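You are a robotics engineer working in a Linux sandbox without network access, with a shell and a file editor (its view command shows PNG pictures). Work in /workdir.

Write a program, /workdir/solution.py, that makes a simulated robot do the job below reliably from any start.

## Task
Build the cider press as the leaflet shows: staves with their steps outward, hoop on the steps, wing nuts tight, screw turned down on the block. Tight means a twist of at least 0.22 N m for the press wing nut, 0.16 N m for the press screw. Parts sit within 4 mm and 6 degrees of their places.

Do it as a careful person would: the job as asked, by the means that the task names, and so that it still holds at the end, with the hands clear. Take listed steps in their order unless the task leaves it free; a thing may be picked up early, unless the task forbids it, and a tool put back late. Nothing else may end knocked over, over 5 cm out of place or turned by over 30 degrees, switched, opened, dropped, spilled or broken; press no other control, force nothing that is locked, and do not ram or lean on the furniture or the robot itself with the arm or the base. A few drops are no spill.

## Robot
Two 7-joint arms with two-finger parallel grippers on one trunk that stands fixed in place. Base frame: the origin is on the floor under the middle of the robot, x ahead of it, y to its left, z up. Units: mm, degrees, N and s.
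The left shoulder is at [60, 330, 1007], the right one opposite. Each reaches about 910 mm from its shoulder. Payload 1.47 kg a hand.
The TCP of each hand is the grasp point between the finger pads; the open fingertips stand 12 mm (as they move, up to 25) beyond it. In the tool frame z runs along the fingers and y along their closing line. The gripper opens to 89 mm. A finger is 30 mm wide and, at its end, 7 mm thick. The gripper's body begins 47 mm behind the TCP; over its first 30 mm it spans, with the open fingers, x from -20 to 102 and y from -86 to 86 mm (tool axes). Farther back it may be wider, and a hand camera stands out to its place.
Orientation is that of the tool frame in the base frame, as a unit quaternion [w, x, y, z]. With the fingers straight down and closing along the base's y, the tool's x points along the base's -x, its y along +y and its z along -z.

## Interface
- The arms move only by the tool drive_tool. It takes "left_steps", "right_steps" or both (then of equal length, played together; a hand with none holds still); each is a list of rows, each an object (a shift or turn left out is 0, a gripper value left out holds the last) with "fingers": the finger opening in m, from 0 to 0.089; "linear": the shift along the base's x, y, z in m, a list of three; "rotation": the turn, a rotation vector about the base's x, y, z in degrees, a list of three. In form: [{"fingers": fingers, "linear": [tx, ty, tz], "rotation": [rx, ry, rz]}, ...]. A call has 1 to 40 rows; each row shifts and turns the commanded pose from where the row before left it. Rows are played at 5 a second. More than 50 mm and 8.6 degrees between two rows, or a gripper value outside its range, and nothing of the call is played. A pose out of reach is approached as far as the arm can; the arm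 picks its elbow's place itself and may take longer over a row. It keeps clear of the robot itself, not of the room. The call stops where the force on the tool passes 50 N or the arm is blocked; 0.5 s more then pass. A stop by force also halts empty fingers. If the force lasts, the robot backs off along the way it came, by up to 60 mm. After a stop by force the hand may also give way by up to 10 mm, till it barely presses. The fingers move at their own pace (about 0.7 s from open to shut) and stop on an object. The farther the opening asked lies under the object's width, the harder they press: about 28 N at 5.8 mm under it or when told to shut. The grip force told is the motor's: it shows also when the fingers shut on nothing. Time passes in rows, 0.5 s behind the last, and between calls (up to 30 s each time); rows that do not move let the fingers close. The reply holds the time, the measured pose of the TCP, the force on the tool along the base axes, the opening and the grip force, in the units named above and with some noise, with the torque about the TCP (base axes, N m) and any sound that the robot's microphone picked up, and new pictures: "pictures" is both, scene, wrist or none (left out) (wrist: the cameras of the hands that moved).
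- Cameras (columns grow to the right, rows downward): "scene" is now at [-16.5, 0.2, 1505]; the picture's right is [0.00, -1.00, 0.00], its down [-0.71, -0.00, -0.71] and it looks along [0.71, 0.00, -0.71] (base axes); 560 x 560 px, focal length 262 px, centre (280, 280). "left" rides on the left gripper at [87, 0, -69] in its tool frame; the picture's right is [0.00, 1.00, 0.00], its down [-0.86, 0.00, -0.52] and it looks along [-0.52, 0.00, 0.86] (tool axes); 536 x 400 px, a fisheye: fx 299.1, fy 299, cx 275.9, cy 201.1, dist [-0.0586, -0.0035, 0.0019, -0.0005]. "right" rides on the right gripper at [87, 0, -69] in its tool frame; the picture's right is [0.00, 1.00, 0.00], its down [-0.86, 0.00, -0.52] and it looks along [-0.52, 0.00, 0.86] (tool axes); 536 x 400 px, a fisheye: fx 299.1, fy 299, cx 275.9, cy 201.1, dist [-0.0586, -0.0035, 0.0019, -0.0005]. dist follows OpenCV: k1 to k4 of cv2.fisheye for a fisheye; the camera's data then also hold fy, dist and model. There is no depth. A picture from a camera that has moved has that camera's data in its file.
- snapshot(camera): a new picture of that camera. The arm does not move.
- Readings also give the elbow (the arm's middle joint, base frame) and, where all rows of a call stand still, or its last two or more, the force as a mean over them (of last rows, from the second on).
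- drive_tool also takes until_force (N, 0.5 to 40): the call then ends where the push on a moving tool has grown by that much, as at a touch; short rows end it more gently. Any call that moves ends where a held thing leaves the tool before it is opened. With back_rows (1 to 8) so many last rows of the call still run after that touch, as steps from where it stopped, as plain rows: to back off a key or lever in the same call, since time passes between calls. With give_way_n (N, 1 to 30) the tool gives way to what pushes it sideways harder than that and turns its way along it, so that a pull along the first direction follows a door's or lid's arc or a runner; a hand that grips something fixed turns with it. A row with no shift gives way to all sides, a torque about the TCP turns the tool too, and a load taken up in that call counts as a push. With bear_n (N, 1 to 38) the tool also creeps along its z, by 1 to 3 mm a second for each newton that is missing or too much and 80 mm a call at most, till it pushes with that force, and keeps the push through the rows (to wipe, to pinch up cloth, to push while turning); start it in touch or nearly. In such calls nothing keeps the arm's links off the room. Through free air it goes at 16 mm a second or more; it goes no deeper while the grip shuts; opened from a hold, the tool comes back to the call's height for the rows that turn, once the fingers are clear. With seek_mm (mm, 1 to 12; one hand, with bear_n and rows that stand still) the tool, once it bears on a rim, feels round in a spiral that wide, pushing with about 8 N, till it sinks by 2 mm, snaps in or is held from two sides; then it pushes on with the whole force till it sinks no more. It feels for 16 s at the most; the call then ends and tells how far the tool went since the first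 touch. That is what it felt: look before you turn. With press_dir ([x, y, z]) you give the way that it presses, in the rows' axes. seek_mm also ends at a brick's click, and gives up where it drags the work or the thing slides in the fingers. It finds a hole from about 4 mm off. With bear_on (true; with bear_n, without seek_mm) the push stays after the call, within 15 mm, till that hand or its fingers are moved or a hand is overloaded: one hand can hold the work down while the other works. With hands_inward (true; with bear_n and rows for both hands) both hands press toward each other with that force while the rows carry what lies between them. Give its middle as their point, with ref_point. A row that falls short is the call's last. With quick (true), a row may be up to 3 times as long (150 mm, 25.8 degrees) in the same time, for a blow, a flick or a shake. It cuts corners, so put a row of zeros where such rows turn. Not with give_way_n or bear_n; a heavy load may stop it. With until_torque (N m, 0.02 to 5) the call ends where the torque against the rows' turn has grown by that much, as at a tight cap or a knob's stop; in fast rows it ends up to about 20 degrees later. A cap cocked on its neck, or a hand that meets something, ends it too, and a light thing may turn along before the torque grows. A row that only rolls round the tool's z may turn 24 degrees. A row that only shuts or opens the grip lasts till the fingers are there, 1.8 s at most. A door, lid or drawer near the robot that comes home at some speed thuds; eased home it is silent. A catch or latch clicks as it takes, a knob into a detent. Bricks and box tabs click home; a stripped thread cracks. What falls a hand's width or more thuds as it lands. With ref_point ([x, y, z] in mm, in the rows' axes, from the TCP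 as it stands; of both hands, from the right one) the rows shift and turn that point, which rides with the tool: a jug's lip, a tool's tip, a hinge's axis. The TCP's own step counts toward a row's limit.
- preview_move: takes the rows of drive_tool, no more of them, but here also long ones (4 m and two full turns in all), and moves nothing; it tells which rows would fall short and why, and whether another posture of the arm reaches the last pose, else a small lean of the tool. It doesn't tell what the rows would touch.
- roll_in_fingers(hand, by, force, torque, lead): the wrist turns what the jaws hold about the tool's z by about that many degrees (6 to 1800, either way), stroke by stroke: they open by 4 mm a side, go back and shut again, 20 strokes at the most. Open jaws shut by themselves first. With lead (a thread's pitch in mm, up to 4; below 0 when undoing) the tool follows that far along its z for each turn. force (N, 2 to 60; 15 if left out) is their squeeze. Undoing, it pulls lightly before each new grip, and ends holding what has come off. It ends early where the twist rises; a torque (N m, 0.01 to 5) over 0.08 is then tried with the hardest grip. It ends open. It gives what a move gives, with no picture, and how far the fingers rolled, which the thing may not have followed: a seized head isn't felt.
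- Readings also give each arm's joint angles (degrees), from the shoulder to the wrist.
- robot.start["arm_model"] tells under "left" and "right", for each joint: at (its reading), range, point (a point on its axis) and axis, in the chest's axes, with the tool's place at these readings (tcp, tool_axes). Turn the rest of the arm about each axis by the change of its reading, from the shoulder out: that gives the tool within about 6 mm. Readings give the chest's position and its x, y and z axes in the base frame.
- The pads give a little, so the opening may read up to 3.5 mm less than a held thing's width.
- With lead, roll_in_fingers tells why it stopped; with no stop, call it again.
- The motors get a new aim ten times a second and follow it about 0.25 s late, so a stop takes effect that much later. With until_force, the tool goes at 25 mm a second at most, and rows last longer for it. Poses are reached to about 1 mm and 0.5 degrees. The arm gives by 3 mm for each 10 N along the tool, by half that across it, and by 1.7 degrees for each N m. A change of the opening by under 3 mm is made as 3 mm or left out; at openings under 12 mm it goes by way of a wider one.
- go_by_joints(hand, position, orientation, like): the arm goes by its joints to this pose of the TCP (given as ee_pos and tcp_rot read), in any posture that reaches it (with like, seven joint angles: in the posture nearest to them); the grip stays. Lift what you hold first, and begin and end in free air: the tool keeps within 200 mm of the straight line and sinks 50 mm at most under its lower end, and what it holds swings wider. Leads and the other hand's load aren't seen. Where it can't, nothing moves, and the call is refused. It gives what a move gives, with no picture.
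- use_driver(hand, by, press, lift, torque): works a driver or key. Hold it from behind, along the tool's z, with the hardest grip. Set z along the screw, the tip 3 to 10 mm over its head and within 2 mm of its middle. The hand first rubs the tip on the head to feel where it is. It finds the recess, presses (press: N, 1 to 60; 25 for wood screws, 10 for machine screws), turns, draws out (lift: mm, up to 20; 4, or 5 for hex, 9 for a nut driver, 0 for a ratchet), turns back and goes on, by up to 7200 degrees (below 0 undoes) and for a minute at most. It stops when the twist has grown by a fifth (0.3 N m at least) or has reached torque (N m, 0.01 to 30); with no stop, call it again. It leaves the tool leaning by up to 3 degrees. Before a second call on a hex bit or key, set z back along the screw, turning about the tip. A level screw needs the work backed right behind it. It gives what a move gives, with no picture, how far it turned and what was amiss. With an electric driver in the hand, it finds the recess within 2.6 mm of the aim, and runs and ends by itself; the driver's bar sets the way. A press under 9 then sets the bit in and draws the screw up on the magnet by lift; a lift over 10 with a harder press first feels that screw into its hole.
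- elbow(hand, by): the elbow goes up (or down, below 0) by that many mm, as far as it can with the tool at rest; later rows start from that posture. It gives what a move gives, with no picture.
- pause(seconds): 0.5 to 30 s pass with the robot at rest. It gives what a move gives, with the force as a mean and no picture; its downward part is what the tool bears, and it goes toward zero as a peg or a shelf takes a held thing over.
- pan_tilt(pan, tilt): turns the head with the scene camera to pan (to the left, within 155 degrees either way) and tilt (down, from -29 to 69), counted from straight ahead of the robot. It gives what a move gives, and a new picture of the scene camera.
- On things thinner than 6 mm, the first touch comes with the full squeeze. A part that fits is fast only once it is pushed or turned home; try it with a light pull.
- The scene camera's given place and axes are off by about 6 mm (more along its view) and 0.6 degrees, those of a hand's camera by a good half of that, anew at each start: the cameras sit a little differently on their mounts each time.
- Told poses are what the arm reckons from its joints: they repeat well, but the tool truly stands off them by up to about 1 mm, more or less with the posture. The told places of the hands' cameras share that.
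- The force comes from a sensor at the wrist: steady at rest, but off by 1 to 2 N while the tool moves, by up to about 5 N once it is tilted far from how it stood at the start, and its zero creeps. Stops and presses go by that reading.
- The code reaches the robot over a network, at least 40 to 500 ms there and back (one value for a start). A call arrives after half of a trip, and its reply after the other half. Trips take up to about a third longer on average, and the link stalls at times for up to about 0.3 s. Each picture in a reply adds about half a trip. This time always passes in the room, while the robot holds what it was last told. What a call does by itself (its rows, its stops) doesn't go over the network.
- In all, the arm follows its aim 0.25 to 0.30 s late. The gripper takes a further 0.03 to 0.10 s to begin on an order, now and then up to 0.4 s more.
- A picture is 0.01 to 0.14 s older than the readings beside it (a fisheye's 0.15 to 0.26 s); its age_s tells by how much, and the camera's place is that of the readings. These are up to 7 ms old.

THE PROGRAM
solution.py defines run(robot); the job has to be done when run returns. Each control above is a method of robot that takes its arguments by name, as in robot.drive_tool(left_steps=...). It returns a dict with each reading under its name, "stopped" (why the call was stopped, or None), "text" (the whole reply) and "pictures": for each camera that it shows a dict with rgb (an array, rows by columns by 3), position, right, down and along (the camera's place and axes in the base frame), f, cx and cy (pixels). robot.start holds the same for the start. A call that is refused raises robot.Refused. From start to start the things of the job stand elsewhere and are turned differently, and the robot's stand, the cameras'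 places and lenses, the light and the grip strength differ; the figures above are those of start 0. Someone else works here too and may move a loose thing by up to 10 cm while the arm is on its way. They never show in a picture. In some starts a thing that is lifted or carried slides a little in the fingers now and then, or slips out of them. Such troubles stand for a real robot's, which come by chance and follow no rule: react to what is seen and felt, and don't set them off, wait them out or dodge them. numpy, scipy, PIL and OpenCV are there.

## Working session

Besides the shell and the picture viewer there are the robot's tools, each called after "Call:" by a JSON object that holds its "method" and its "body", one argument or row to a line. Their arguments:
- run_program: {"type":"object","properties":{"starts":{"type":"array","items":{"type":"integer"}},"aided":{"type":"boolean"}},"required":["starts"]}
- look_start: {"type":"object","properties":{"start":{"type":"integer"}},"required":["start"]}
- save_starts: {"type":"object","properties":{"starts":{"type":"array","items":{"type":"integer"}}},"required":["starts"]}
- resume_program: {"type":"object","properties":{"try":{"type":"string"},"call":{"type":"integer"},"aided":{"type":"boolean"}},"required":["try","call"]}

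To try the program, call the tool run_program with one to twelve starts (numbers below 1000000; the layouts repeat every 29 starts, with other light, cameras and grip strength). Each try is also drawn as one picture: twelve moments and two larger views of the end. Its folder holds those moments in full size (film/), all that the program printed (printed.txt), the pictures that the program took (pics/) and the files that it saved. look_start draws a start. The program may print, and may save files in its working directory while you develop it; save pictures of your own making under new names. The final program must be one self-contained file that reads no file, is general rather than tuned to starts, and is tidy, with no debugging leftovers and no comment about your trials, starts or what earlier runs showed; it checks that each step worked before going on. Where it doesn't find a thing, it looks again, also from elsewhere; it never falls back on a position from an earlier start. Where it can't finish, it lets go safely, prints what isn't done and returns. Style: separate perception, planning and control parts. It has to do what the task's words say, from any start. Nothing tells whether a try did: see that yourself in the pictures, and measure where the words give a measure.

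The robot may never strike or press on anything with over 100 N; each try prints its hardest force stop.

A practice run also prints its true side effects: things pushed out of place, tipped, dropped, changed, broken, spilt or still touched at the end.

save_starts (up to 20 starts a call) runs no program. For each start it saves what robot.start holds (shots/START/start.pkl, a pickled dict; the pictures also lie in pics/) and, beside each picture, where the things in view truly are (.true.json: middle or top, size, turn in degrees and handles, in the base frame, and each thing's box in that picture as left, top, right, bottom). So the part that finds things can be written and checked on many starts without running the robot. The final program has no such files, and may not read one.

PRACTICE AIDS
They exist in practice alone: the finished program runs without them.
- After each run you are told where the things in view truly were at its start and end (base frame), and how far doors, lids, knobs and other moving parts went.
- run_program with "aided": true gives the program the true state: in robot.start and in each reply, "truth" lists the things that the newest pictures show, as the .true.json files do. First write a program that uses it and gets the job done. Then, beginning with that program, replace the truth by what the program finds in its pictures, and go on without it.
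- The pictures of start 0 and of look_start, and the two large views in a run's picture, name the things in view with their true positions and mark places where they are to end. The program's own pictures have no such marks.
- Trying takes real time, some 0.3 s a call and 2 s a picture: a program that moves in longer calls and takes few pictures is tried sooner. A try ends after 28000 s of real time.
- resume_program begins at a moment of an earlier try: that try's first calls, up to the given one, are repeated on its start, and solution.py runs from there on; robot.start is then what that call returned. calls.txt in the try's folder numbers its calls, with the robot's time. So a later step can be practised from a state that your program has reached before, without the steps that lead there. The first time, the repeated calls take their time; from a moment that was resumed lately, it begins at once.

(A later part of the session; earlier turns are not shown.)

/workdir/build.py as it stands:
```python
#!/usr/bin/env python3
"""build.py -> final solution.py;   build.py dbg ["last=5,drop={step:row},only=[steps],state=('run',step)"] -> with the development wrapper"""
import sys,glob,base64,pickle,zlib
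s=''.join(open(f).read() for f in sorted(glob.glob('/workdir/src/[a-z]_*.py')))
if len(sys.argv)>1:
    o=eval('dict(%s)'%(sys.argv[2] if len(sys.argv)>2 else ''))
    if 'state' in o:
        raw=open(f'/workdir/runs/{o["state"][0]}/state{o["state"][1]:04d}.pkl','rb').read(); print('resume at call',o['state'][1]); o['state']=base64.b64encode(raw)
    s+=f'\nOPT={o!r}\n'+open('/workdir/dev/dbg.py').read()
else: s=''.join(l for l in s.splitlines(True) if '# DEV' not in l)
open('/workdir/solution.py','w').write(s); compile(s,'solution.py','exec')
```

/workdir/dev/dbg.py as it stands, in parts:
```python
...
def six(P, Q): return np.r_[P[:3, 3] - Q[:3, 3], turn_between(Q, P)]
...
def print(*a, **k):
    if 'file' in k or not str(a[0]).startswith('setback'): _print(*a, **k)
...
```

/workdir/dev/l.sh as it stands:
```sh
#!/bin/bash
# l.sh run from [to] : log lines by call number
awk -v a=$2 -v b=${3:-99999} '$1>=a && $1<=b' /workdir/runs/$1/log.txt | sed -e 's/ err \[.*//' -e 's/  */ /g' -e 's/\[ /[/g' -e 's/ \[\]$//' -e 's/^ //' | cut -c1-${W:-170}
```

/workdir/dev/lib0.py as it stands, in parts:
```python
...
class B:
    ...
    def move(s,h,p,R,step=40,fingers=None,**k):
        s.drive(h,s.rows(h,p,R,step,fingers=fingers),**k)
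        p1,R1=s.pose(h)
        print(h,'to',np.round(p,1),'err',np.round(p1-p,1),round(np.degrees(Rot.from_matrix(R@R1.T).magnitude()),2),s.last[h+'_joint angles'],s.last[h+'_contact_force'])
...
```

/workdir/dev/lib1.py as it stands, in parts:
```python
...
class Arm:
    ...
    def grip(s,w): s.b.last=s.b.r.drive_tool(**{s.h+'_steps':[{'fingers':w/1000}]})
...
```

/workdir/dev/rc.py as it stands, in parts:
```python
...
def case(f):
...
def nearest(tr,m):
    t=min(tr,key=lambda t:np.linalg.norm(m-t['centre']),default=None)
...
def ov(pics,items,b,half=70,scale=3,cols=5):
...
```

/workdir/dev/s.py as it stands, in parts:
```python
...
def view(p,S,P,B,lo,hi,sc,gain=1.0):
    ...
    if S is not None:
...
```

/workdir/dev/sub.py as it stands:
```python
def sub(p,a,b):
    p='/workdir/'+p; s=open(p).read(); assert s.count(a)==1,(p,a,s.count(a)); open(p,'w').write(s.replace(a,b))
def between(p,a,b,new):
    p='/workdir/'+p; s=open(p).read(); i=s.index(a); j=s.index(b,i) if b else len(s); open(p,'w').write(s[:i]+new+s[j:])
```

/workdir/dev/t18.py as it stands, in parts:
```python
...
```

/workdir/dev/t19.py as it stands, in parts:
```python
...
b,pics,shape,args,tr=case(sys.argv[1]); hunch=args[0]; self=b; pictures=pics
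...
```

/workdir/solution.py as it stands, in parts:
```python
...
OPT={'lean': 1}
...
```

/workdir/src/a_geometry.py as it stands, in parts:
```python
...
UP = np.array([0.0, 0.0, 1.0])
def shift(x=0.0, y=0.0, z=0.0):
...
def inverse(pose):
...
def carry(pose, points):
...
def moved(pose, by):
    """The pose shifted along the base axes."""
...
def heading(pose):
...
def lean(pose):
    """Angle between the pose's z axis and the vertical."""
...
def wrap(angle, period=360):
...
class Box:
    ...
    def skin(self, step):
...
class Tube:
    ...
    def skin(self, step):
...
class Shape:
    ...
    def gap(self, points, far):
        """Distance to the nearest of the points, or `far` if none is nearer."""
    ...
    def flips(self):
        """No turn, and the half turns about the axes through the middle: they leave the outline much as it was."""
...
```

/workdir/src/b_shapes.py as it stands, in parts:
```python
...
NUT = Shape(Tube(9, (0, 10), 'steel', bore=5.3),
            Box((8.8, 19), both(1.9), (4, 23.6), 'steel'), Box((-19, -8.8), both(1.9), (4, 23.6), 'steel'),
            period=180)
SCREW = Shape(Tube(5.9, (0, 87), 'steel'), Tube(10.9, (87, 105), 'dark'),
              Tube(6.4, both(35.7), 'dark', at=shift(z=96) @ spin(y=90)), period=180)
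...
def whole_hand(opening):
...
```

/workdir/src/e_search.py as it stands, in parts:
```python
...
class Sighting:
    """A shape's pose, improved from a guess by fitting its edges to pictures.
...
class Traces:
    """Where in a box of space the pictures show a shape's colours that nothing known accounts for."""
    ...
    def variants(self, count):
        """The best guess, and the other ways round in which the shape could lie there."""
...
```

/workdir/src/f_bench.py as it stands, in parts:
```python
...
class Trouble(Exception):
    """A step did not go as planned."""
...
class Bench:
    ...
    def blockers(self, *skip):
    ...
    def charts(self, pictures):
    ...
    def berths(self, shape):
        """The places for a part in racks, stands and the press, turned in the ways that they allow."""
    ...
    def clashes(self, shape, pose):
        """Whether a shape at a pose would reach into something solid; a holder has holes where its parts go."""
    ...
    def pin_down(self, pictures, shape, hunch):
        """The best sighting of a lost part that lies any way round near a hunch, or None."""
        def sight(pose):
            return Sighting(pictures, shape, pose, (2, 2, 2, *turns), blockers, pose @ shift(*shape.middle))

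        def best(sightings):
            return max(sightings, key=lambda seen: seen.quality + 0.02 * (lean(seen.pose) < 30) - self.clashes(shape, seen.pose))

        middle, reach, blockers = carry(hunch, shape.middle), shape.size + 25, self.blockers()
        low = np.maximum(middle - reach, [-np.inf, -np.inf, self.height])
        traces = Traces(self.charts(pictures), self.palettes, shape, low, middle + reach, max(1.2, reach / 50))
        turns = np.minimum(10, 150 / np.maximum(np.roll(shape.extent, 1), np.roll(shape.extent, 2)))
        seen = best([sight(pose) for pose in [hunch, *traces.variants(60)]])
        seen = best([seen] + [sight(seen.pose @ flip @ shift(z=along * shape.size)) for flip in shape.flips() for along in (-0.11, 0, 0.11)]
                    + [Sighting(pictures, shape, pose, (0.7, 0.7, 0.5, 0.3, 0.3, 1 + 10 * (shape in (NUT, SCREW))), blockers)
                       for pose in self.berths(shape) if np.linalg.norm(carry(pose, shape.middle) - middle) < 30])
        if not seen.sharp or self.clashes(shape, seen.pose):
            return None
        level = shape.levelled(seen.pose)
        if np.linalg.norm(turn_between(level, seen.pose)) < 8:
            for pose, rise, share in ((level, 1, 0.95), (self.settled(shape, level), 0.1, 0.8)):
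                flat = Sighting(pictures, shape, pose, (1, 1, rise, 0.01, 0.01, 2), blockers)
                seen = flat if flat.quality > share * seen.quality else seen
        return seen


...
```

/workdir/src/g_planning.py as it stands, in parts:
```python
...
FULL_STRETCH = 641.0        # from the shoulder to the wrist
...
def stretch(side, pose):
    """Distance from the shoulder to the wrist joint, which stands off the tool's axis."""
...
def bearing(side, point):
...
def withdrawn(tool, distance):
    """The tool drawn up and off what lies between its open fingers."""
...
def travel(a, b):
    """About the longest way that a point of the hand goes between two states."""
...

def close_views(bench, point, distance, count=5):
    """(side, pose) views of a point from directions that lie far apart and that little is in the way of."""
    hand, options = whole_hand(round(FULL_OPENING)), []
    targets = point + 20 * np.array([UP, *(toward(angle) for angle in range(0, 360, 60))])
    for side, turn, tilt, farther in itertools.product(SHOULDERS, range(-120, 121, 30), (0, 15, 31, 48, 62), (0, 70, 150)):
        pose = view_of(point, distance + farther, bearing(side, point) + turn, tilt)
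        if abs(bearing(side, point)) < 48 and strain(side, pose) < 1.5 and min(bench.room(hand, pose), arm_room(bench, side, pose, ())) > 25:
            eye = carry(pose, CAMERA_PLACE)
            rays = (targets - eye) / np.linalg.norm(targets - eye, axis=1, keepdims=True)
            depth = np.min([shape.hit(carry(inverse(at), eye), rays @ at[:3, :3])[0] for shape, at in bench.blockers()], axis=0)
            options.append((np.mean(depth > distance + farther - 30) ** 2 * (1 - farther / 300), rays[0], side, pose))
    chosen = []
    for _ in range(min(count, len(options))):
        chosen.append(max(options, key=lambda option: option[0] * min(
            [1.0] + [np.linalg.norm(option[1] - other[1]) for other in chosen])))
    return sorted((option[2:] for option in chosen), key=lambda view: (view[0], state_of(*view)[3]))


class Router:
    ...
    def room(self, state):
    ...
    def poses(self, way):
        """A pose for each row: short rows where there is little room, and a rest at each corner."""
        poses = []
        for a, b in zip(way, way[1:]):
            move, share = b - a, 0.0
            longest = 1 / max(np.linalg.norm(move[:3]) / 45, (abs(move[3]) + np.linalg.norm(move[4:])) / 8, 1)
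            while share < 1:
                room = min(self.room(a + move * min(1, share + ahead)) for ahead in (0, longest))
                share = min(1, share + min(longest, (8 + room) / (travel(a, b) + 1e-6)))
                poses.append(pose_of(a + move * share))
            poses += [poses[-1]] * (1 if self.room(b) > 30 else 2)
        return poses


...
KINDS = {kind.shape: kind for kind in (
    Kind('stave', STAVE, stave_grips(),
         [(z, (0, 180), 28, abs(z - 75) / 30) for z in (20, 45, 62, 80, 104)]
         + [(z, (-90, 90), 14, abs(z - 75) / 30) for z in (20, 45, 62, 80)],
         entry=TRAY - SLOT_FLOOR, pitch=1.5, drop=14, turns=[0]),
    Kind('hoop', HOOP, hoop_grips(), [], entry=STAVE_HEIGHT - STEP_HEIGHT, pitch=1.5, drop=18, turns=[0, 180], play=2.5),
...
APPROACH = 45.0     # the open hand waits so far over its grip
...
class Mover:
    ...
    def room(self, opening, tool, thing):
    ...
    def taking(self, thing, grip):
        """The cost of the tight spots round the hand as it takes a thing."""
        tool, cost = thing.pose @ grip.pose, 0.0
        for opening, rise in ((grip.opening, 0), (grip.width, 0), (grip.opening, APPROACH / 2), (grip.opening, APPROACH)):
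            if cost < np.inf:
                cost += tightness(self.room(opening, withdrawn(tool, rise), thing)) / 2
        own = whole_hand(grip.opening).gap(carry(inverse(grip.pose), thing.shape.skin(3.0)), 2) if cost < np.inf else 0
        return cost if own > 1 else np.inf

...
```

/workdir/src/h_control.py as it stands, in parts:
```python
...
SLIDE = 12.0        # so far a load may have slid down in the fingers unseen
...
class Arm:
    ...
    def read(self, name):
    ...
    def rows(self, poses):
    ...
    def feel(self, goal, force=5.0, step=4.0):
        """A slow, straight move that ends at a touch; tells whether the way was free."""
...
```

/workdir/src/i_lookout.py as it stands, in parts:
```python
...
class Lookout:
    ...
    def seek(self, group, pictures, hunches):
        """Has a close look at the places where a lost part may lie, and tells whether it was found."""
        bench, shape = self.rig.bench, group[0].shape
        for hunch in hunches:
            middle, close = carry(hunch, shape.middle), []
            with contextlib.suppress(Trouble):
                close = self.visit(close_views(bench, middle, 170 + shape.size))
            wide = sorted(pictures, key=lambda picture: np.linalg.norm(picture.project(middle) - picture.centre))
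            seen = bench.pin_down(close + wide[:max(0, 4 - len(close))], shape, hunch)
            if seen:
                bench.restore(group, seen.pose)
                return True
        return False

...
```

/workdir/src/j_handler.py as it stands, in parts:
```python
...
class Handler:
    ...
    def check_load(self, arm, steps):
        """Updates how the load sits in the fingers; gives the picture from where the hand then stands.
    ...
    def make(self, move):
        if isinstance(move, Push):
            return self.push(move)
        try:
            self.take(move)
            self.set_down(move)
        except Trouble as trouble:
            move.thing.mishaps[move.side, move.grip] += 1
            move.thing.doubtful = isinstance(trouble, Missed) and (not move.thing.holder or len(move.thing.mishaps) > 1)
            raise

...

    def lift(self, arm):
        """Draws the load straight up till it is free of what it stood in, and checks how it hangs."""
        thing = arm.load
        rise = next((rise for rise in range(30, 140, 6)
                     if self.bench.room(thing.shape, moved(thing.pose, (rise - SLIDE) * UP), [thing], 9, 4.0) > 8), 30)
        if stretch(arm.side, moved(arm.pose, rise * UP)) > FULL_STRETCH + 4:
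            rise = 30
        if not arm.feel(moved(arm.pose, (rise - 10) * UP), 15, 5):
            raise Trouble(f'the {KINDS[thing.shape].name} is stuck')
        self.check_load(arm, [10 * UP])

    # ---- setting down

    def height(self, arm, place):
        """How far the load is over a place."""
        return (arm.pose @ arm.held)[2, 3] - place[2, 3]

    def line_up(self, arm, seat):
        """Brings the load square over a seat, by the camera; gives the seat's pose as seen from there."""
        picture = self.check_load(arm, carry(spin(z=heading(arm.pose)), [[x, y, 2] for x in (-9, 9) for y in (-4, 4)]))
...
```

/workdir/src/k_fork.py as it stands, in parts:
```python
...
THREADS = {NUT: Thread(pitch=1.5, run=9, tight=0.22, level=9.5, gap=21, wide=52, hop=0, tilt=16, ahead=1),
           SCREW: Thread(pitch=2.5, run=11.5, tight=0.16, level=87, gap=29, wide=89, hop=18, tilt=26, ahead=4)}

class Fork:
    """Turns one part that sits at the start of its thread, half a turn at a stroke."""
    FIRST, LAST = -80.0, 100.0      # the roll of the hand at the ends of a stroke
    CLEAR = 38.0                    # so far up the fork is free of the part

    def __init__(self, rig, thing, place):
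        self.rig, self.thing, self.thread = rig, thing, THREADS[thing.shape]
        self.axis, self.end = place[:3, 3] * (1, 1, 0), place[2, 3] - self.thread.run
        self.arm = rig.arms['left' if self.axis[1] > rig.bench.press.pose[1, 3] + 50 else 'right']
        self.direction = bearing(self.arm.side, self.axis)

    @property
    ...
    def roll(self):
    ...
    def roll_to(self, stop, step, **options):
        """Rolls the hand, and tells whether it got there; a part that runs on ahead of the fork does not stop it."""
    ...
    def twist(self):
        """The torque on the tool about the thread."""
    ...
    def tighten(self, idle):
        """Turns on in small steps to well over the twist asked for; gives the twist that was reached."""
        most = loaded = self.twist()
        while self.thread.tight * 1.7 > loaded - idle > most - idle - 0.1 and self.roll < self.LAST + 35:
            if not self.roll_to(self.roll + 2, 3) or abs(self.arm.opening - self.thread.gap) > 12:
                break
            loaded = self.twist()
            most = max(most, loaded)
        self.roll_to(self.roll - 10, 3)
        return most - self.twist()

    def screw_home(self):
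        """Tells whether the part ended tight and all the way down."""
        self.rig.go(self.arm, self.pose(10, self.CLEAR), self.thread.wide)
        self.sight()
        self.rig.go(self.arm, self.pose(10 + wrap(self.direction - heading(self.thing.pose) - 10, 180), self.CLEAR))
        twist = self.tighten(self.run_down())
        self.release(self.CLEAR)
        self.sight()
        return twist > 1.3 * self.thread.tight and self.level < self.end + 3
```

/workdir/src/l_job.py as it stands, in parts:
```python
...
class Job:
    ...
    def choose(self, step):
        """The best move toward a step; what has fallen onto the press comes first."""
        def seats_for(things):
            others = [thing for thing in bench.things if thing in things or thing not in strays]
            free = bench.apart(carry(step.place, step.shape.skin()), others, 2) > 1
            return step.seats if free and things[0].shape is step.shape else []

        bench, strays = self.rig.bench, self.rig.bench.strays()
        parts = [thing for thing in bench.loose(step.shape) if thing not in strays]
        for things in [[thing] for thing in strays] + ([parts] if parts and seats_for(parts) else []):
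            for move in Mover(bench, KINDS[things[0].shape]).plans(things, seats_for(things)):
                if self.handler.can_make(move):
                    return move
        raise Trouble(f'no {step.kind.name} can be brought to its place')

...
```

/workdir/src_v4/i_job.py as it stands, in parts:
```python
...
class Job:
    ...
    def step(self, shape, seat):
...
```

```bash
cd /workdir; python3 - <<'E'
exec(open('dev/sub.py').read())
sub('src/g_planning.py','(8 + room) / (travel(a, b) + 1e-6)','max(4, 8 + room) / (travel(a, b) + 1e-6)')
between('src/j_handler.py','    def lift(self, arm):','    # ---- setting down','''    def draw_up(self, arm, least, short):
        """Draws the load straight up, to so much short of where it is free of what it stood in."""
        thing = arm.load
        rise = next((rise for rise in range(least, 140, 6)
                     if self.bench.room(thing.shape, moved(thing.pose, (rise - SLIDE) * UP), [thing], 9, 4.0) > 8), least)
        if stretch(arm.side, moved(arm.pose, rise * UP)) > FULL_STRETCH + 4:
            rise = least
        if rise > short and not arm.feel(moved(arm.pose, (rise - short) * UP), 15, 5):
            raise Trouble(f'the {KINDS[thing.shape].name} is stuck')

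    def lift(self, arm):
        """Draws the load free and checks how it hangs; one that has slid has to go higher."""
        self.draw_up(arm, 30, 10)
        self.check_load(arm, [10 * UP])
        self.draw_up(arm, 0, 6)

''')
between('src/k_fork.py','        while self.thread.tight * 1.7','            loaded = self.twist()\n            most','''        for _ in range(60):
            if not self.thread.tight * 1.7 > loaded - idle > most - idle - 0.1 or self.roll > self.LAST + 35:
                break
            if not self.roll_to(self.roll + 2, 3) or abs(self.arm.opening - self.thread.gap) > 12:
                break
''')
E
sed -n '/def tighten/,/def screw_home/p' src/k_fork.py; ./build.py; grep -E "pin_down|hunches|lose|restore|TROUBLE" runs/029_start10/log.txt | sed -n '12,30p' | cut -c1-150; ls runs/029_start10/*pin_down*pkl
```

```text
    def tighten(self, idle):
        """Turns on in small steps to well over the twist asked for; gives the twist that was reached."""
        most = loaded = self.twist()
        for _ in range(60):
            if not self.thread.tight * 1.7 > loaded - idle > most - idle - 0.1 or self.roll > self.LAST + 35:
                break
            if not self.roll_to(self.roll + 2, 3) or abs(self.arm.opening - self.thread.gap) > 12:
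                break
            loaded = self.twist()
            most = max(most, loaded)
        self.roll_to(self.roll - 10, 3)
        return most - self.twist()

    def screw_home(self):
 215   458 !! TROUBLE Dropped('the stave slipped out of the fingers')
 215   458 lose STAVE [ 611.9 -219.   832.2]
 257   519  hunches STAVE [array([ 609., -204.,  814.]), array([ 978., -537.,  750.]), array([ 951., -505.,  783.])] 13s
 275   568  pin_down STAVE (array([ 611.2, -217.4,  799.1]), 'lean180 s0.48 q0.47') 43s
 275   568 restore STAVE [ 611.2 -217.4  799.1] lean180
 466   988 !! TROUBLE NoWay('the right arm has no free way')
 509  1086 !! TROUBLE NoWay('the right arm has no free way')
 555  1197 !! TROUBLE NoWay('the right arm has no free way')
 597  1295 !! TROUBLE NoWay('the right arm has no free way')
 643  1413 !! TROUBLE NoWay('the right arm has no free way')
 682  1512 !! TROUBLE NoWay('the right arm has no free way')
 725  1624 !! TROUBLE NoWay('the right arm has no free way')
runs/029_start10/r0275_pin_down_STAVE_2.pkl
```

```bash
cd /workdir; cat > /tmp/t.py <<'E'
exec(open('/workdir/dev/rc.py').read())
b,pics,sh,args,tr=case(sys.argv[1])
s=b.pin_down(pics,sh,*args); print(carry(s.pose,sh.middle),lean(s.pose),'%.2f'%s.quality,nearest(tr,carry(s.pose,sh.middle)))
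m=carry(args[0],sh.middle); print(m); items=[]
for p in b.berths(sh):
    if np.linalg.norm(carry(p,sh.middle)-m)<35:
        t=Sighting(pics,sh,p,(.7,.7,.5,.3,.3,1),b.blockers()); print('berth q%.2f s%.2f n%d'%(t.quality,t.support,t.count),six(t.pose,p) if 'six' in globals() else (carry(t.pose,sh.middle)-carry(p,sh.middle)).round(1),heading(p).round()); items.append(t)
t=max(items,key=lambda t:t.quality)
ov(pics,[(sh,t.pose)],b,half=75,scale=2,cols=5); import shutil; a=cv2.imread('/workdir/v/a.png')
ov(pics,[(sh,s.pose)],b,half=75,scale=2,cols=5); cv2.imwrite('/workdir/v/a.png',np.vstack([a,cv2.imread('/workdir/v/a.png')]))
E
timeout 200 python3 /tmp/t.py runs/029_start10/r0275_pin_down_STAVE_2.pkl
```

```text
[ 611.24 -217.37  799.18] 179.9983721941719 0.47 (array([-0.8, -0.4, -6.8]), 0)
[ 609.24 -204.07  813.58]Traceback (most recent call last):
  File "/tmp/t.py", line 7, in <module>
    t=Sighting(pics,sh,p,(.7,.7,.5,.3,.3,1),b.blockers()); print('berth q%.2f s%.2f n%d'%(t.quality,t.support,t.count),six(t.pose,p) if 'six' in globals() else (carry(t.pose,sh.middle)-carry(p,sh.middle)).round(1),heading(p).round()); items.append(t)
                                                                                                                       ~~~^^^^^^^^^^
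TypeError: six() takes 1 positional argument but 2 were given
```

View /workdir/v/a.png

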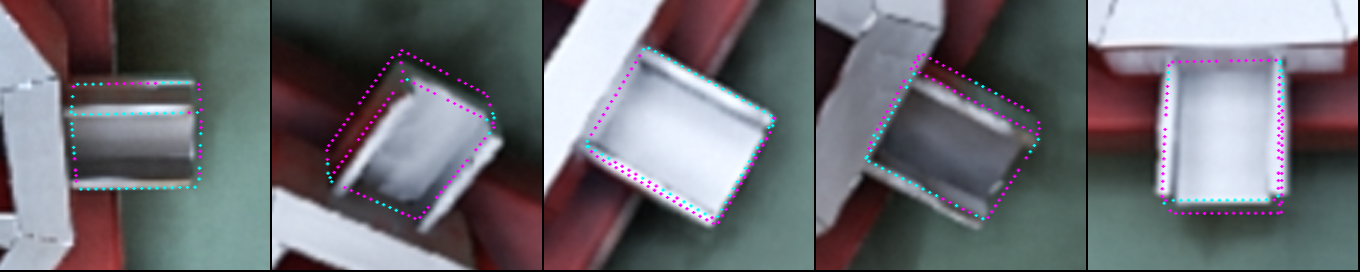

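```bash
cd /workdir; sed -i "s/six(t.pose,p) if 'six' in globals() else //; s/heading(p).round()/round(heading(p))/" /tmp/t.py; timeout 200 python3 /tmp/t.py runs/029_start10/r0275_pin_down_STAVE_2.pkl
```

```text
[ 611.24 -217.37  799.18] 179.9983721941719 0.47 (array([-0.8, -0.4, -6.8]), 0)
[ 609.24 -204.07  813.58]
berth q0.43 s0.45 n645 [ 1.  -0.8  0.7] -173
berth q0.40 s0.41 n608 [ 0.2 -0.5 -0.2] 7
```

View /workdir/v/a.png

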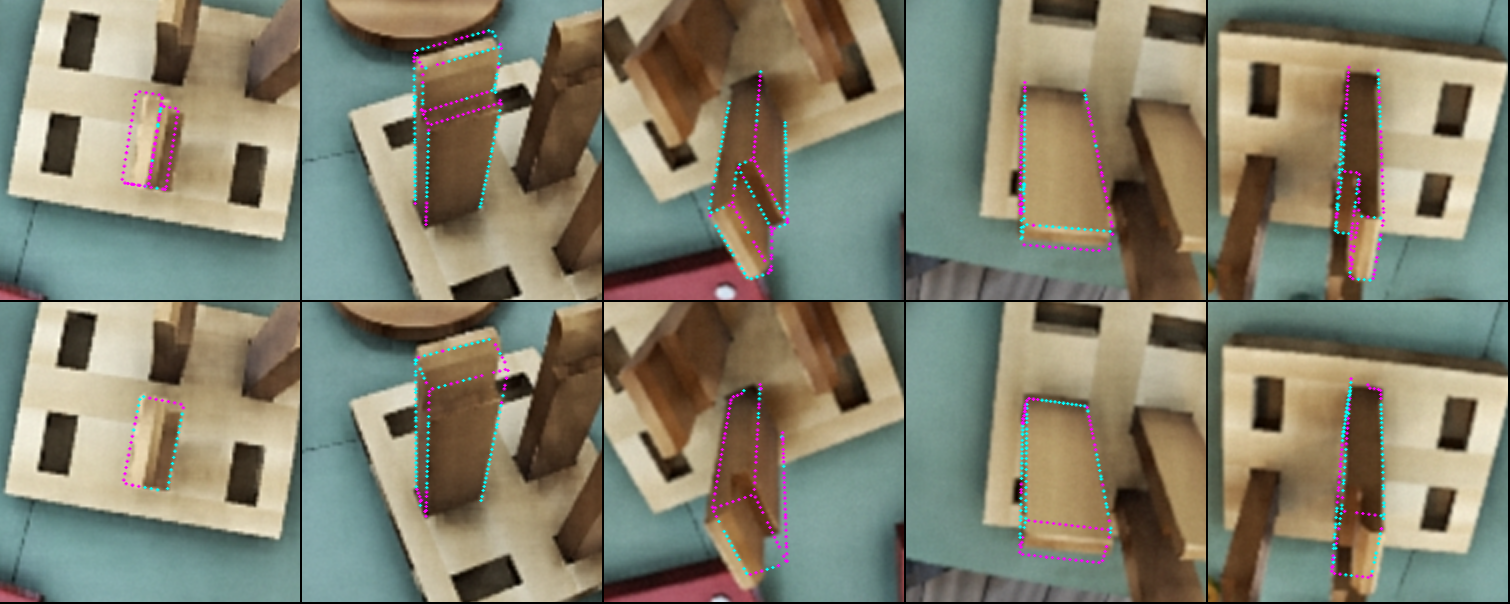

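```bash
cd /workdir; cat > dev/t40.py <<'E'
# per-picture scoring experiment
exec(open('/workdir/dev/rc.py').read())
def cands(b,pictures,shape,hunch):
    sight=lambda pose: Sighting(pictures, shape, pose, (2, 2, 2, *turns), blockers, pose @ shift(*shape.middle))
    middle, reach, blockers = carry(hunch, shape.middle), shape.size + 25, b.blockers()
    low = np.maximum(middle - reach, [-np.inf, -np.inf, b.height])
    traces = Traces(b.charts(pictures), b.palettes, shape, low, middle + reach, max(1.2, reach / 50))
    turns = np.minimum(10, 150 / np.maximum(np.roll(shape.extent, 1), np.roll(shape.extent, 2)))
    key=lambda s: s.quality + 0.02 * (lean(s.pose) < 30) - b.clashes(shape, s.pose)
    first=sorted([sight(p) for p in [hunch,*traces.variants(60)]],key=key,reverse=True); seen=first[0]
    more=[sight(seen.pose @ flip @ shift(z=a * shape.size)) for flip in shape.flips() for a in (-0.11, 0, 0.11)]
    more+=[Sighting(pictures, shape, pose, (0.7, 0.7, 0.5, 0.3, 0.3, 1), blockers) for pose in b.berths(shape) if np.linalg.norm(carry(pose, shape.middle) - middle) < 30]
    return [s for s in first[:4]+more if not b.clashes(shape,s.pose)]
for f in sys.argv[1:]:
    b,pics,sh,args,tr=case(f); C=cands(b,pics,sh,args[0]); rows=[]
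    for s in C:
        e=[Sighting([p],sh,s.pose,(.8,.8,.8,.2,.2,.2),b.blockers()) for p in pics]; n=np.array([x.count for x in e])+1e-9
        q=np.sum([x.support*x.count for x in e])/n.sum()*s.agreement
        rows.append((round(s.quality,2),round(q,2),round(lean(s.pose)),round(heading(s.pose)),nearest(tr,carry(s.pose,sh.middle))))
    show=lambda r:'q%.2f/%.2f l%d h%d e%.0f t%s'%(*r[:4],np.linalg.norm(r[4][0]),r[4][1])
    if rows:
        A=max(rows,key=lambda r:r[0]); B=max(rows,key=lambda r:r[1]); other=[r for r in rows if abs(r[2]-B[2])>20 or abs(wrap(r[3]-B[3]))>30]
        print(f[5:16],f[-27:-22],'| joint',show(A),'| each',show(B),'| next',other and show(max(other,key=lambda r:r[1])),flush=True)
E
F=$(for r in runs/028_start1* runs/029_start*; do grep "pin_down STAVE (" $r/log.txt | awk -v r=$r '{printf "%s/r%04d_pin_down_STAVE_*.pkl\n", r, $1}'; done | while read p; do ls $p | head -1; done | tail -28); echo "$F" | awk 'NR%2' | xargs timeout 500 python3 dev/t40.py > /tmp/a.txt 2>&1 & echo "$F" | awk 'NR%2==0' | xargs timeout 500 python3 dev/t40.py > /tmp/b.txt 2>&1 & sleep 1; for a in "6 1005 1022" "17 1060 1078" "7 955 969"; do set -- $a; echo "-- $1"; awk -v a=$2 -v b=$3 '$1>=a && $1<=b' runs/029_start$1/log.txt | cut -c1-130 | tail -16; done
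```

```text
-- 6
1010  1991     > r [ 738.9    5.7 1022.5] F [-0.9, 0.8, 1.4] M [-0.17, 0.01, 0.09] w 22.8 ['stopped in rd): the torque grew by the
1012  1993     > r [ 739.4    5.4 1025.6] F [0.2, 0.3, 3.2] M [-0.03, -0.06, 0.18] w 25.5 ['stopped in r): the torque grew by the 
1014  1995     > r [ 740.1    5.1 1027.4] F [0.7, -0.4, 3.9] M [0.01, -0.16, 0.15] w 27.7 ['stopped in r): the torque grew by the 
1015  1996    idle -0.03 roll 11
1016  1997     > r [ 740.1    5.1 1027.4] F [0.8, -0.5, 4.0] M [-0.02, -0.13, 0.17] w 27.7 []
1017  2001     > r [ 739.5    5.5 1024.9] F [-0.7, -0.7, 1.2] M [-0.02, -0.1, 0.17] w 31.5 ['stopped in r): the held thing left th
1018  2002     > r [ 740.8    4.2 1029.6] F [-0.8, -0.8, 2.7] M [-0.02, -0.06, 0.19] w 25.5 ['stopped in r): the held thing left t
1019  2003     > r [ 740.1    4.9 1027.9] F [-1.0, 0.1, 0.4] M [-0.04, -0.05, -0.03] w 29.6 []
1020  2004     > r [ 740.3    4.8 1028.1] F [-0.9, -0.1, 0.3] M [-0.02, -0.05, -0.03] w 29.6 []
1021  2005     > r [ 739.9    4.5 1027.8] F [-0.9, 0.1, 0.7] M [-0.05, -0.03, -0.03] w 29.3 []
1022  2006     > r [ 740.     4.5 1028.1] F [-1.0, 0.1, 0.4] M [-0.04, -0.05, -0.04] w 29.3 []
1022  2006  tighten -> 0.220
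-- 17
1063  2273     > r [ 737.8    6.6 1020.4] F [0.3, 0.1, 0.1] M [-0.02, 0.01, -0.01] w 28.5 ['stopped in r): the torque grew by the 
1065  2275     > r [ 737.3    7.2 1020. ] F [0.2, -0.4, 0.3] M [0.03, 0.01, 0.01] w 28.5 ['stopped in r): the torque grew by the a
1066  2276    idle -0.02 roll 33
1067  2278     > r [ 737.3    7.1 1020.1] F [0.4, 0.2, 0.1] M [-0.04, 0.03, -0.01] w 28.5 []
1068  2279     > r [ 737.3    7.1 1020.1] F [0.0, 0.3, -0.2] M [-0.05, -0.04, -0.02] w 28.5 []
1069  2280     > r [ 737.4    7.1 1019.9] F [0.0, 0.5, -0.2] M [-0.04, -0.04, -0.02] w 28.5 []
1070  2281     > r [ 737.3    7.5 1020. ] F [0.5, 0.6, 0.2] M [-0.06, 0.02, 0.02] w 29.1 []
1071  2282     > r [ 737.3    7.5 1020. ] F [0.3, 0.9, 0.5] M [-0.03, 0.01, 0.03] w 29.1 []
1072  2284     > r [ 737.3    7.4 1020.1] F [-1.6, 1.6, 0.3] M [0.07, -0.01, 0.08] w 29.1 []
1073  2285     > r [ 737.3    7.5 1020.2] F [-0.3, 0.6, -0.1] M [0.0, 0.0, 0.02] w 29.1 []
1074  2287     > r [ 737.6    7.6 1020.2] F [-0.8, -1.6, 0.0] M [0.07, -0.25, 0.87] w 29.1 []
1075  2288     > r [ 736.8    7.5 1020.5] F [-3.2, -1.3, 0.1] M [0.02, -0.09, 0.26] w 30.3 []
1076  2290     > r [ 738.1    6.9 1020.7] F [0.4, -0.2, 0.1] M [-0.01, 0.03, 0.0] w 28.8 ['stopped in r): the held thing left the 
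1077  2291     > r [ 738.3    6.8 1020.8] F [0.3, 0.3, -0.1] M [-0.06, 0.0, -0.02] w 28.8 []
1078  2292     > r [ 738.3    6.8 1020.7] F [0.3, 0.2, 0.0] M [-0.05, 0.01, -0.02] w 28.8 []
1078  2292  tighten -> 0.281
-- 7
 955  2183     > r [ 739.3 -114.1  998.5] F [0.3, -0.2, -0.6] M [0.02, 0.03, 0.0] w 22.8 ['stopped in rd): the torque grew by the 
 957  2186     > r [ 738.3 -113.6  997.9] F [-0.3, 0.0, -0.8] M [0.0, -0.04, 0.0] w 17.2 ['stopped in r): the torque grew by the a
 959  2188     > r [ 741.3 -114.5  998.2] F [4.8, 0.1, -0.4] M [-0.1, -0.11, 0.31] w 21.6 ['stopped in r): the torque grew by the 
 960  2190    idle 0.00 roll 55
 961  2192     > r [ 740.1 -114.1  998. ] F [0.1, 0.3, 0.1] M [-0.06, -0.02, 0.02] w 21.6 []
 962  2193     > r [ 740.1 -114.2  998. ] F [0.7, -0.4, -0.2] M [0.02, -0.03, 0.16] w 22.4 []
 963  2194     > r [ 740.1 -114.1  998.1] F [0.4, 0.2, -0.2] M [-0.05, -0.01, 0.13] w 22.4 []
 964  2196     > r [ 739.8 -113.   996.9] F [-0.3, 0.3, -0.6] M [-0.04, -0.05, -0.02] w 24.8 []
 965  2198     > r [ 740.  -114.   997.8] F [0.4, -0.2, -1.2] M [-0.08, -0.07, 0.05] w 22.0 []
 966  2199     > r [ 738.8 -112.4  997.6] F [0.3, 0.3, -0.3] M [-0.03, 0.04, -0.03] w 24.8 []
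 967  2201     > r [ 740.1 -114.2  997.9] F [0.3, 0.2, 0.9] M [-0.02, -0.02, 0.03] w 21.6 []
 968  2202     > r [ 740.2 -114.   997.4] F [-0.2, 0.0, -0.7] M [0.0, -0.05, 0.0] w 20.8 []
 969  2204     > r [ 740.  -113.8  997.4] F [0.0, 0.3, -0.5] M [-0.04, -0.01, -0.02] w 20.8 []
 969  2204  tighten -> 0.151
```

```bash
cd /workdir; python3 - <<'E'
exec(open('dev/sub.py').read())
between('src/k_fork.py','        most = loaded = self.twist()','        self.roll_to(self.roll - 10, 3)','''        most = self.twist()
        for _ in range(30):
            if most - idle > 2.2 * self.thread.tight or self.roll > self.LAST + 35:
                break
            if not self.roll_to(self.roll + 2, 3) or abs(self.arm.opening - self.thread.gap) > 12:
                break
            most = max(most, self.twist())
''')
sub('src/k_fork.py','twist > 1.3 * self.thread.tight','twist > 1.6 * self.thread.tight')
sub('src/k_fork.py','level=87, gap=29, wide=89, hop=18','level=84, gap=29, wide=89, hop=21')
sub('src/k_fork.py','CLEAR = 38.0 ','CLEAR = 40.0 ')
E
W=150 dev/l.sh 029_start19 471 497 | grep -v "see " | tail -12; wait; sleep 200; cat /tmp/a.txt /tmp/b.txt
```

```text
489 987 can_make -> False hoop left [791.6 416. 751. ] lean0 to [744.7 9.9 856.4] e24 h-38>-40 tilt25>25 w5 drop18 st536/577 real 1221
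490 987 > preview_move ['left hand would fall short: row 2, 3, 4, 5, 6 (row 2: the arm is stretched; short by 23.0 mm and 6.0 degrees; another posture
490 987 can_make -> False hoop left [791.6 416. 751. ] lean0 to [744.7 9.9 856.4] e24 h42>40 tilt25>25 w5 drop18 st535/588 real 1221
491 987 > preview_move ['left hand would fall short: row 2, 3, 4, 5, 6 (row 2: the arm is stretched; short by 10.0 mm and 2.0 degrees; another posture
491 987 can_make -> False hoop left [791.6 416. 751. ] lean0 to [744.7 9.9 856.4] e24 h42>40 tilt30>30 w5 drop18 st522/579 real 1221
492 987 can_make -> True
492 987 take hoop left [791.6 416. 751. ] lean0 to [744.7 9.9 856.4] e24 h-38>-40 tilt30>30 w5 drop18 st524/558 real 1222
495 1017 > l [731.9 355.9 832.9] F [0.1, -0.3, -0.5] M [0.04, -0.03, 0.03] w 23.7 ['left hand out of reach, approached as far as the arm can: row 15 (
495 1017 !! take Trouble('the left arm fell short')
495 1017 !! TROUBLE Trouble('the left arm fell short')
495 1017 == review real 1224
496 1019 > l [731.2 356.3 848.7] F [-0.1, 0.0, -0.6] M [0.01, -0.06, 0.01] w 23.7 ['left hand out of reach, approached as far as the arm can: row 5 (r
028_start12 /r045 | joint q0.54/0.70 l1 h176 e1 t0 | each q0.54/0.70 l1 h176 e1 t0 | next q0.47/0.56 l180 h176 e2 t0
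028_start13 r0407 | joint q0.54/0.60 l11 h-171 e3 t12 | each q0.44/0.60 l29 h-170 e1 t29 | next q0.46/0.53 l169 h-172 e2 t12
028_start13 r0538 | joint q0.57/0.65 l31 h-174 e1 t31 | each q0.57/0.65 l31 h-174 e1 t31 | next q0.47/0.54 l149 h-175 e1 t31
028_start13 r0656 | joint q0.64/0.71 l90 h-171 e1 t90 | each q0.64/0.71 l90 h-171 e1 t90 | next q0.48/0.51 l90 h9 e1 t90
028_start14 r0400 | joint q0.64/0.68 l90 h70 e3 t90 | each q0.64/0.68 l90 h70 e3 t90 | next q0.52/0.55 l90 h-110 e3 t90
028_start15 /r014 | joint q0.58/0.69 l0 h179 e2 t0 | each q0.58/0.69 l0 h179 e2 t0 | next q0.43/0.59 l180 h-1 e4 t0
028_start15 /r037 | joint q0.73/0.84 l90 h-91 e2 t90 | each q0.73/0.84 l90 h-91 e2 t90 | next q0.72/0.84 l90 h62 e2 t90
028_start16 /r014 | joint q0.52/0.71 l104 h-2 e2 t103 | each q0.52/0.71 l104 h-2 e2 t103 | next q0.39/0.51 l102 h-173 e7 t103
028_start16 /r035 | joint q0.49/0.59 l153 h178 e2 t27 | each q0.49/0.59 l153 h178 e2 t27 | next q0.47/0.58 l11 h179 e1 t12
028_start16 r0466 | joint q0.52/0.67 l89 h180 e2 t90 | each q0.52/0.68 l89 h180 e2 t90 | next q0.40/0.49 l90 h0 e6 t90
028_start13 /r025 | joint q0.62/0.70 l0 h177 e3 t0 | each q0.62/0.70 l0 h177 e3 t0 | next q0.49/0.59 l180 h176 e2 t0
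028_start13 r0425 | joint q0.51/0.61 l29 h-173 e2 t29 | each q0.50/0.63 l29 h-173 e2 t29 | next q0.45/0.52 l151 h-173 e2 t29
028_start13 r0641 | joint q0.52/0.70 l0 h-177 e3 t0 | each q0.52/0.70 l0 h-177 e3 t0 | next q0.48/0.55 l180 h3 e2 t0
028_start14 /r026 | joint q0.59/0.66 l0 h179 e2 t0 | each q0.59/0.67 l0 h179 e2 t0 | next q0.47/0.63 l180 h179 e7 t0
028_start14 r0529 | joint q0.57/0.69 l0 h157 e3 t0 | each q0.57/0.69 l0 h157 e3 t0 | next q0.47/0.60 l180 h-23 e4 t0
028_start15 /r027 | joint q0.57/0.70 l0 h169 e0 t0 | each q0.56/0.71 l1 h169 e0 t0 | next q0.47/0.56 l180 h169 e0 t0
028_start15 /r047 | joint q0.50/0.82 l92 h141 e1 t92 | each q0.49/0.82 l88 h105 e1 t92 | next q0.50/0.82 l92 h141 e1 t92
028_start16 /r024 | joint q0.50/0.53 l0 h-178 e2 t0 | each q0.48/0.54 l0 h-178 e2 t0 | next q0.38/0.41 l179 h2 e2 t0
028_start16 /r036 | joint q0.54/0.65 l28 h177 e1 t27 | each q0.52/0.66 l28 h177 e1 t27 | next q0.45/0.56 l153 h178 e1 t27
```

```bash
cd /workdir; tail -n +10 /tmp/a.txt | tail -5; tail -4 /tmp/b.txt; python3 - <<'E'
exec(open('dev/sub.py').read())
between('src/f_bench.py','        def best(sightings):','        if not seen.sharp or','''        def likelihood(seen):
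            return 0.02 * (lean(seen.pose) < 30) - 0.1 * (lean(seen.pose) > 125) - self.clashes(shape, seen.pose)

        def view_by_view(seen):
            """The quality with each picture free to shift a little, as the arm's reckoning is not exact."""
            views = [Sighting([picture], shape, seen.pose, (0.8, 0.8, 0.8, 0.2, 0.2, 0.2), blockers) for picture in pictures]
            return seen.agreement * sum(view.support * view.count for view in views) / max(20, sum(view.count for view in views))

        middle, reach, blockers = carry(hunch, shape.middle), shape.size + 25, self.blockers()
        low = np.maximum(middle - reach, [-np.inf, -np.inf, self.height])
        traces = Traces(self.charts(pictures), self.palettes, shape, low, middle + reach, max(1.2, reach / 50))
        turns = np.minimum(10, 150 / np.maximum(np.roll(shape.extent, 1), np.roll(shape.extent, 2)))
        seen = max(map(sight, [hunch, *traces.variants(60)]), key=lambda seen: seen.quality + likelihood(seen))
        others = [sight(seen.pose @ flip @ shift(z=along * shape.size)) for flip in shape.flips() for along in (-0.11, 0, 0.11)]
        others += [Sighting(pictures, shape, pose, (0.7, 0.7, 0.5, 0.3, 0.3, 1 + 10 * (shape in (NUT, SCREW))), blockers)
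                   for pose in self.berths(shape) if np.linalg.norm(carry(pose, shape.middle) - middle) < 30]
        seen = max([seen, *others], key=lambda seen: (seen.quality + view_by_view(seen)) / 2 + likelihood(seen))
''')
sub('src/g_planning.py','''        own = whole_hand(grip.opening).gap(carry(inverse(grip.pose), thing.shape.skin(3.0)), 2) if cost < np.inf else 0
        return cost if own > 1 else np.inf''','''        for pose, least in ((tool, 1), (withdrawn(tool, APPROACH), 9)) if cost < np.inf else ():
            if whole_hand(grip.opening).gap(carry(inverse(pose) @ thing.pose, thing.shape.skin(3.0)), least) < least:
                return np.inf
        return cost''')
sub('src/g_planning.py','def close_views(bench, point, distance, count=5):','def close_views(bench, point, distance, aside, count=5):')
sub('src/g_planning.py','bearing(side, point) + turn, tilt)\n        if abs(bearing','bearing(side, point) + turn + aside, tilt)\n        if abs(bearing')
sub('src/i_lookout.py','close_views(bench, middle, 170 + shape.size)','close_views(bench, middle, 170 + shape.size, self.rig.dice.uniform(-15, 15))')
between('src/j_handler.py','            move.thing.doubtful = isinstance','            raise\n','''            move.thing.doubtful = (isinstance(trouble, Missed) and not move.thing.holder) or len(move.thing.mishaps) > 1
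''')
sub('src/l_job.py','''        raise Trouble(f'no {step.kind.name} can be brought''','''        for thing in parts:
            thing.doubtful = not thing.holder
        raise Trouble(f'no {step.kind.name} can be brought''')
E
grep -n "close_views" src/*.py dev/*.py | cut -c1-100; sed -n '/def make/,/def push/p' src/j_handler.py; cat >> dev/dbg.py <<'E'
import faulthandler
faulthandler.dump_traceback_later(OPT.get('wall', 4200), exit=True, file=open('hang.txt', 'w'))
E
./build.py; cat dev/t32.py | head -20
```

```text
028_start16 r0466 | joint q0.52/0.67 l89 h180 e2 t90 | each q0.52/0.68 l89 h180 e2 t90 | next q0.40/0.49 l90 h0 e6 t90
028_start16 r0557 | joint q0.58/0.67 l10 h-180 e1 t9 | each q0.58/0.67 l10 h-180 e1 t9 | next q0.47/0.56 l170 h0 e1 t9
028_start15 /r047 | joint q0.50/0.82 l92 h141 e1 t92 | each q0.49/0.82 l88 h105 e1 t92 | next q0.50/0.82 l92 h141 e1 t92
028_start16 /r024 | joint q0.50/0.53 l0 h-178 e2 t0 | each q0.48/0.54 l0 h-178 e2 t0 | next q0.38/0.41 l179 h2 e2 t0
028_start16 /r036 | joint q0.54/0.65 l28 h177 e1 t27 | each q0.52/0.66 l28 h177 e1 t27 | next q0.45/0.56 l153 h178 e1 t27
028_start16 r0542 | joint q0.61/0.64 l91 h-136 e6 t91 | each q0.61/0.64 l91 h-136 e6 t91 | next q0.50/0.54 l89 h44 e7 t91
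src/g_planning.py:100:def close_views(bench, point, distance, aside, count=5):
src/i_lookout.py:87:                close = self.visit(close_views(bench, middle, 170 + shape.size, 
dev/t17.py:10:t=time.time(); print([(v[0],state_of(*v).round()) for v in close_views(b,b.loose(STAVE
    def make(self, move):
        if isinstance(move, Push):
            return self.push(move)
        try:
            self.take(move)
            self.set_down(move)
        except Trouble as trouble:
            move.thing.mishaps[move.side, move.grip] += 1
            move.thing.doubtful = (isinstance(trouble, Missed) and not move.thing.holder) or len(move.thing.mishaps) > 1
            raise

    def push(self, push):
# whole-job plans offline from survey states: which moves would be chosen, with costs
exec(open('/workdir/dev/rc.py').read())
for run in sys.argv[1:]:
    f=sorted(glob.glob(f'/workdir/runs/{run}/state*.pkl'))[0]; b=unpack(ld(f)['bench']); out=[]; t0=time.time()
    for k,(sh,pl) in enumerate(LEAFLET_STEPS[:12]):
        st=Step(sh,b.press.pose@pl)
        for n in range(3):
            m=next(Mover(b,KINDS[sh]).plans(b.loose(sh),st.seats),None)
            if m is None or isinstance(m,Push): out.append('%d:NONE'%k); break
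            a,z=m.thing.pose@m.grip.pose,m.seat.pose@m.grip.pose
            r=min(arm_room(b,m.side,p,[m.thing]) for p in (a,z))
            out.append('%d:%s%.0f%s%s%s'%(k,m.side[0],np.degrees(np.arcsin(a[2,0])),'@%.0f,%.0f'%(m.thing.middle[0]/10,m.thing.middle[1]/10) if sh is STAVE else '','' if m.seat in st.seats else '*','(%.0f)'%r if r<40 else ''))
            m.thing.pose,m.thing.holder=m.seat.pose,m.seat.holder
            if m.seat in st.seats: m.thing.fitted=True; break
    print(run,*out,'%.0fs'%(time.time()-t0),flush=True)
```

```bash
cd /workdir; sed -i 's/enumerate(LEAFLET_STEPS\[:12\])/enumerate(LEAFLET_STEPS)/' dev/t32.py; (timeout 280 python3 dev/t32.py 029_start10 029_start8 > /tmp/a.txt 2>&1 &  timeout 280 python3 dev/t18.py runs/029_start10/r0275_pin_down_STAVE_2.pkl runs/028_start16/r0350_pin_down_STAVE*.pkl $(ls runs/024*/*pin_down_NUT*.pkl | head -4) $(ls runs/024*/*pin_down_SCREW*.pkl | head -3) $(ls runs/024*/*pin_down_COLLAR*.pkl | head -2); wait; cat /tmp/a.txt) | sed 's/array//g' | cut -c1-330; grep -h "pin_down [NSC]" runs/024*/log.txt | grep -v STAVE | cut -c1-110 | head -14
```

```text
art10/r0275_pin_down_STAVE_2.pkl [ 609. -204.  814.] (([ 612., -218.,  806.]), 'lean0 s0.45 a0.98 n622', (([ 0.4, -0.6,  0.3]), 0)) 44s
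art16/r0350_pin_down_STAVE_6.pkl [ 672. -228.  812.] (([ 671., -274.,  808.]), 'lean11 s0.51 a0.93 n586', (([0.3, 1.1, 0.8]), 12)) 44s
_start1/r0274_pin_down_NUT_4.pkl [674. 384. 752.] (([674., 384., 752.]), 'lean0 s0.69 a0.50 n674', (([ 30.5,  85. , -54.1]), 0)) 23s
_start1/r0374_pin_down_NUT_6.pkl [ 643. -367.  752.] (([ 643., -367.,  752.]), 'lean0 s0.50 a0.53 n618', (([-20.4, -93. , -54.4]), 0)) 17s
tart10/r0530_pin_down_NUT_10.pkl [642. 371. 752.] (([642., 370., 752.]), 'lean0 s0.73 a0.50 n617', (([ 16.6,  71.5, -54. ]), 0)) 16s
tart10/r0603_pin_down_NUT_12.pkl [738. 175. 752.] (([738., 174., 752.]), 'lean0 s0.67 a0.58 n547', (([114.7, -72.6, -54. ]), 0)) 18s
tart1/r0466_pin_down_SCREW_8.pkl [ 792. -376.  746.] (([ 791., -376.,  749.]), 'lean87 s0.34 a0.69 n1022', (([ -11.9, -141.6,  -56.4]), 0)) 17s
tart1/r0481_pin_down_SCREW_9.pkl [ 818. -347.  781.] (([ 791., -371.,  749.]), 'lean87 s0.38 a0.68 n707', (([ -12.1, -137.5,  -56.1]), 0)) 15s
art1/r0610_pin_down_SCREW_11.pkl [ 640. -521.  745.] (([ 640., -521.,  749.]), 'lean87 s0.36 a0.69 n1003', (([ -22.5, -247.4,  -57.1]), 0)) 14s
art1/r0129_pin_down_COLLAR_2.pkl [606. 422. 744.] (([605., 423., 744.]), 'lean0 s0.85 a0.89 n506', (([-0.6,  0.7,  0.2]), 0)) 8s
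rt10/r0177_pin_down_COLLAR_2.pkl [579. 380. 744.] (([579., 380., 744.]), 'lean0 s0.74 a0.87 n496', (([-0.3,  0.3,  0.3]), 0)) 8s
029_start10 0:l-40@53,25 1:r35@57,-22 2:l15@62,25 3:r35@66,-21 4:r35@66,-26 5:r35@61,-22 6:l40@53,30 7:r17@62,-27 8:l35@62,30 9:l35@58,25 10:l35@58,30 11:r20@57,-27 12:l25 13:r30 14:l54 15:l20 16:r20 17:l20 18:r20 19:r38 150s
029_start8 0:l40@54,23 1:r35@54,-21 2:l15@63,23 3:r35@64,-19 4:r35@64,-24 5:r35@59,-20 6:l40@53,28 7:r17@60,-25 8:l35@63,28 9:l35@58,23 10:l35@58,28 11:r20@55,-26 12:l45 13:r30 14:r56 15:l20 16:r20 17:l20 18:r20 19:r33 78s

029_start17 /r019 | joint q0.54/0.70 l0 h-176 e3 t0 | each q0.54/0.70 l0 h-176 e3 t0 | next q0.48/0.57 l180 h4 e9 t0
029_start8/ /r030 | joint q0.52/0.54 l0 h-32 e2 t0 | each q0.52/0.54 l0 h-32 e2 t0 | next q0.43/0.47 l179 h149 e3 t0
 129   274  pin_down COLLAR (array([605.4, 422.7, 744.2]), 'lean0 s0.85 q0.76') 5s
 274   530  pin_down NUT (array([673.5, 384. , 752.1]), 'lean0 s0.69 q0.35') 13s
 374   712  pin_down NUT (array([ 642.8, -367.2,  752.3]), 'lean7 s0.51 q0.27') 10s
 466   882  pin_down SCREW None 11s
 481   910  pin_down SCREW (array([ 791.3, -371.5,  749.4]), 'lean89 s0.39 q0.28') 16s
 610  1135  pin_down SCREW (array([ 640.5, -521.5,  749.3]), 'lean87 s0.37 q0.26') 12s
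 691  1278  pin_down SCREW (array([743.4,  49.1, 915.4]), 'lean83 s0.84 q0.12') 27s
 739  1375  pin_down SCREW (array([738.2,  29.6, 929. ]), 'lean123 s0.62 q0.19') 14s
 177   362  pin_down COLLAR (array([578.7, 380.3, 743.6]), 'lean0 s0.80 q0.69') 10s
 247   493  pin_down COLLAR (array([ 553.8, -377.7,  745.6]), 'lean0 s0.52 q0.47') 5s
 314   620  pin_down COLLAR (array([ 549.9, -368.4,  745.5]), 'lean0 s0.57 q0.52') 10s
 378   733  pin_down COLLAR (array([ 563.7, -373.7,  745.4]), 'lean0 s0.57 q0.52') 5s
 530  1034  pin_down NUT (array([641.6, 370.4, 752. ]), 'lean0 s0.73 q0.37') 10s
 603  1181  pin_down NUT (array([737.9, 174.4, 751.2]), 'lean0 s0.71 q0.40') 12s
```

```bash
cd /workdir; ./build.py dbg "lean=1,skip=7,wall=2700,nofork=1,only=[0,3,9,11,12,13,14,19],drop={12:3,13:3,14:3,19:3}"; python3 -m py_compile solution.py; tail -3 solution.py
```

```text
    print(ST.get('notes', [])[:12]); log('real %.0f' % (time.time() - T0)); LOG.close()
import faulthandler
faulthandler.dump_traceback_later(OPT.get('wall', 4200), exit=True, file=open('hang.txt', 'w'))
```

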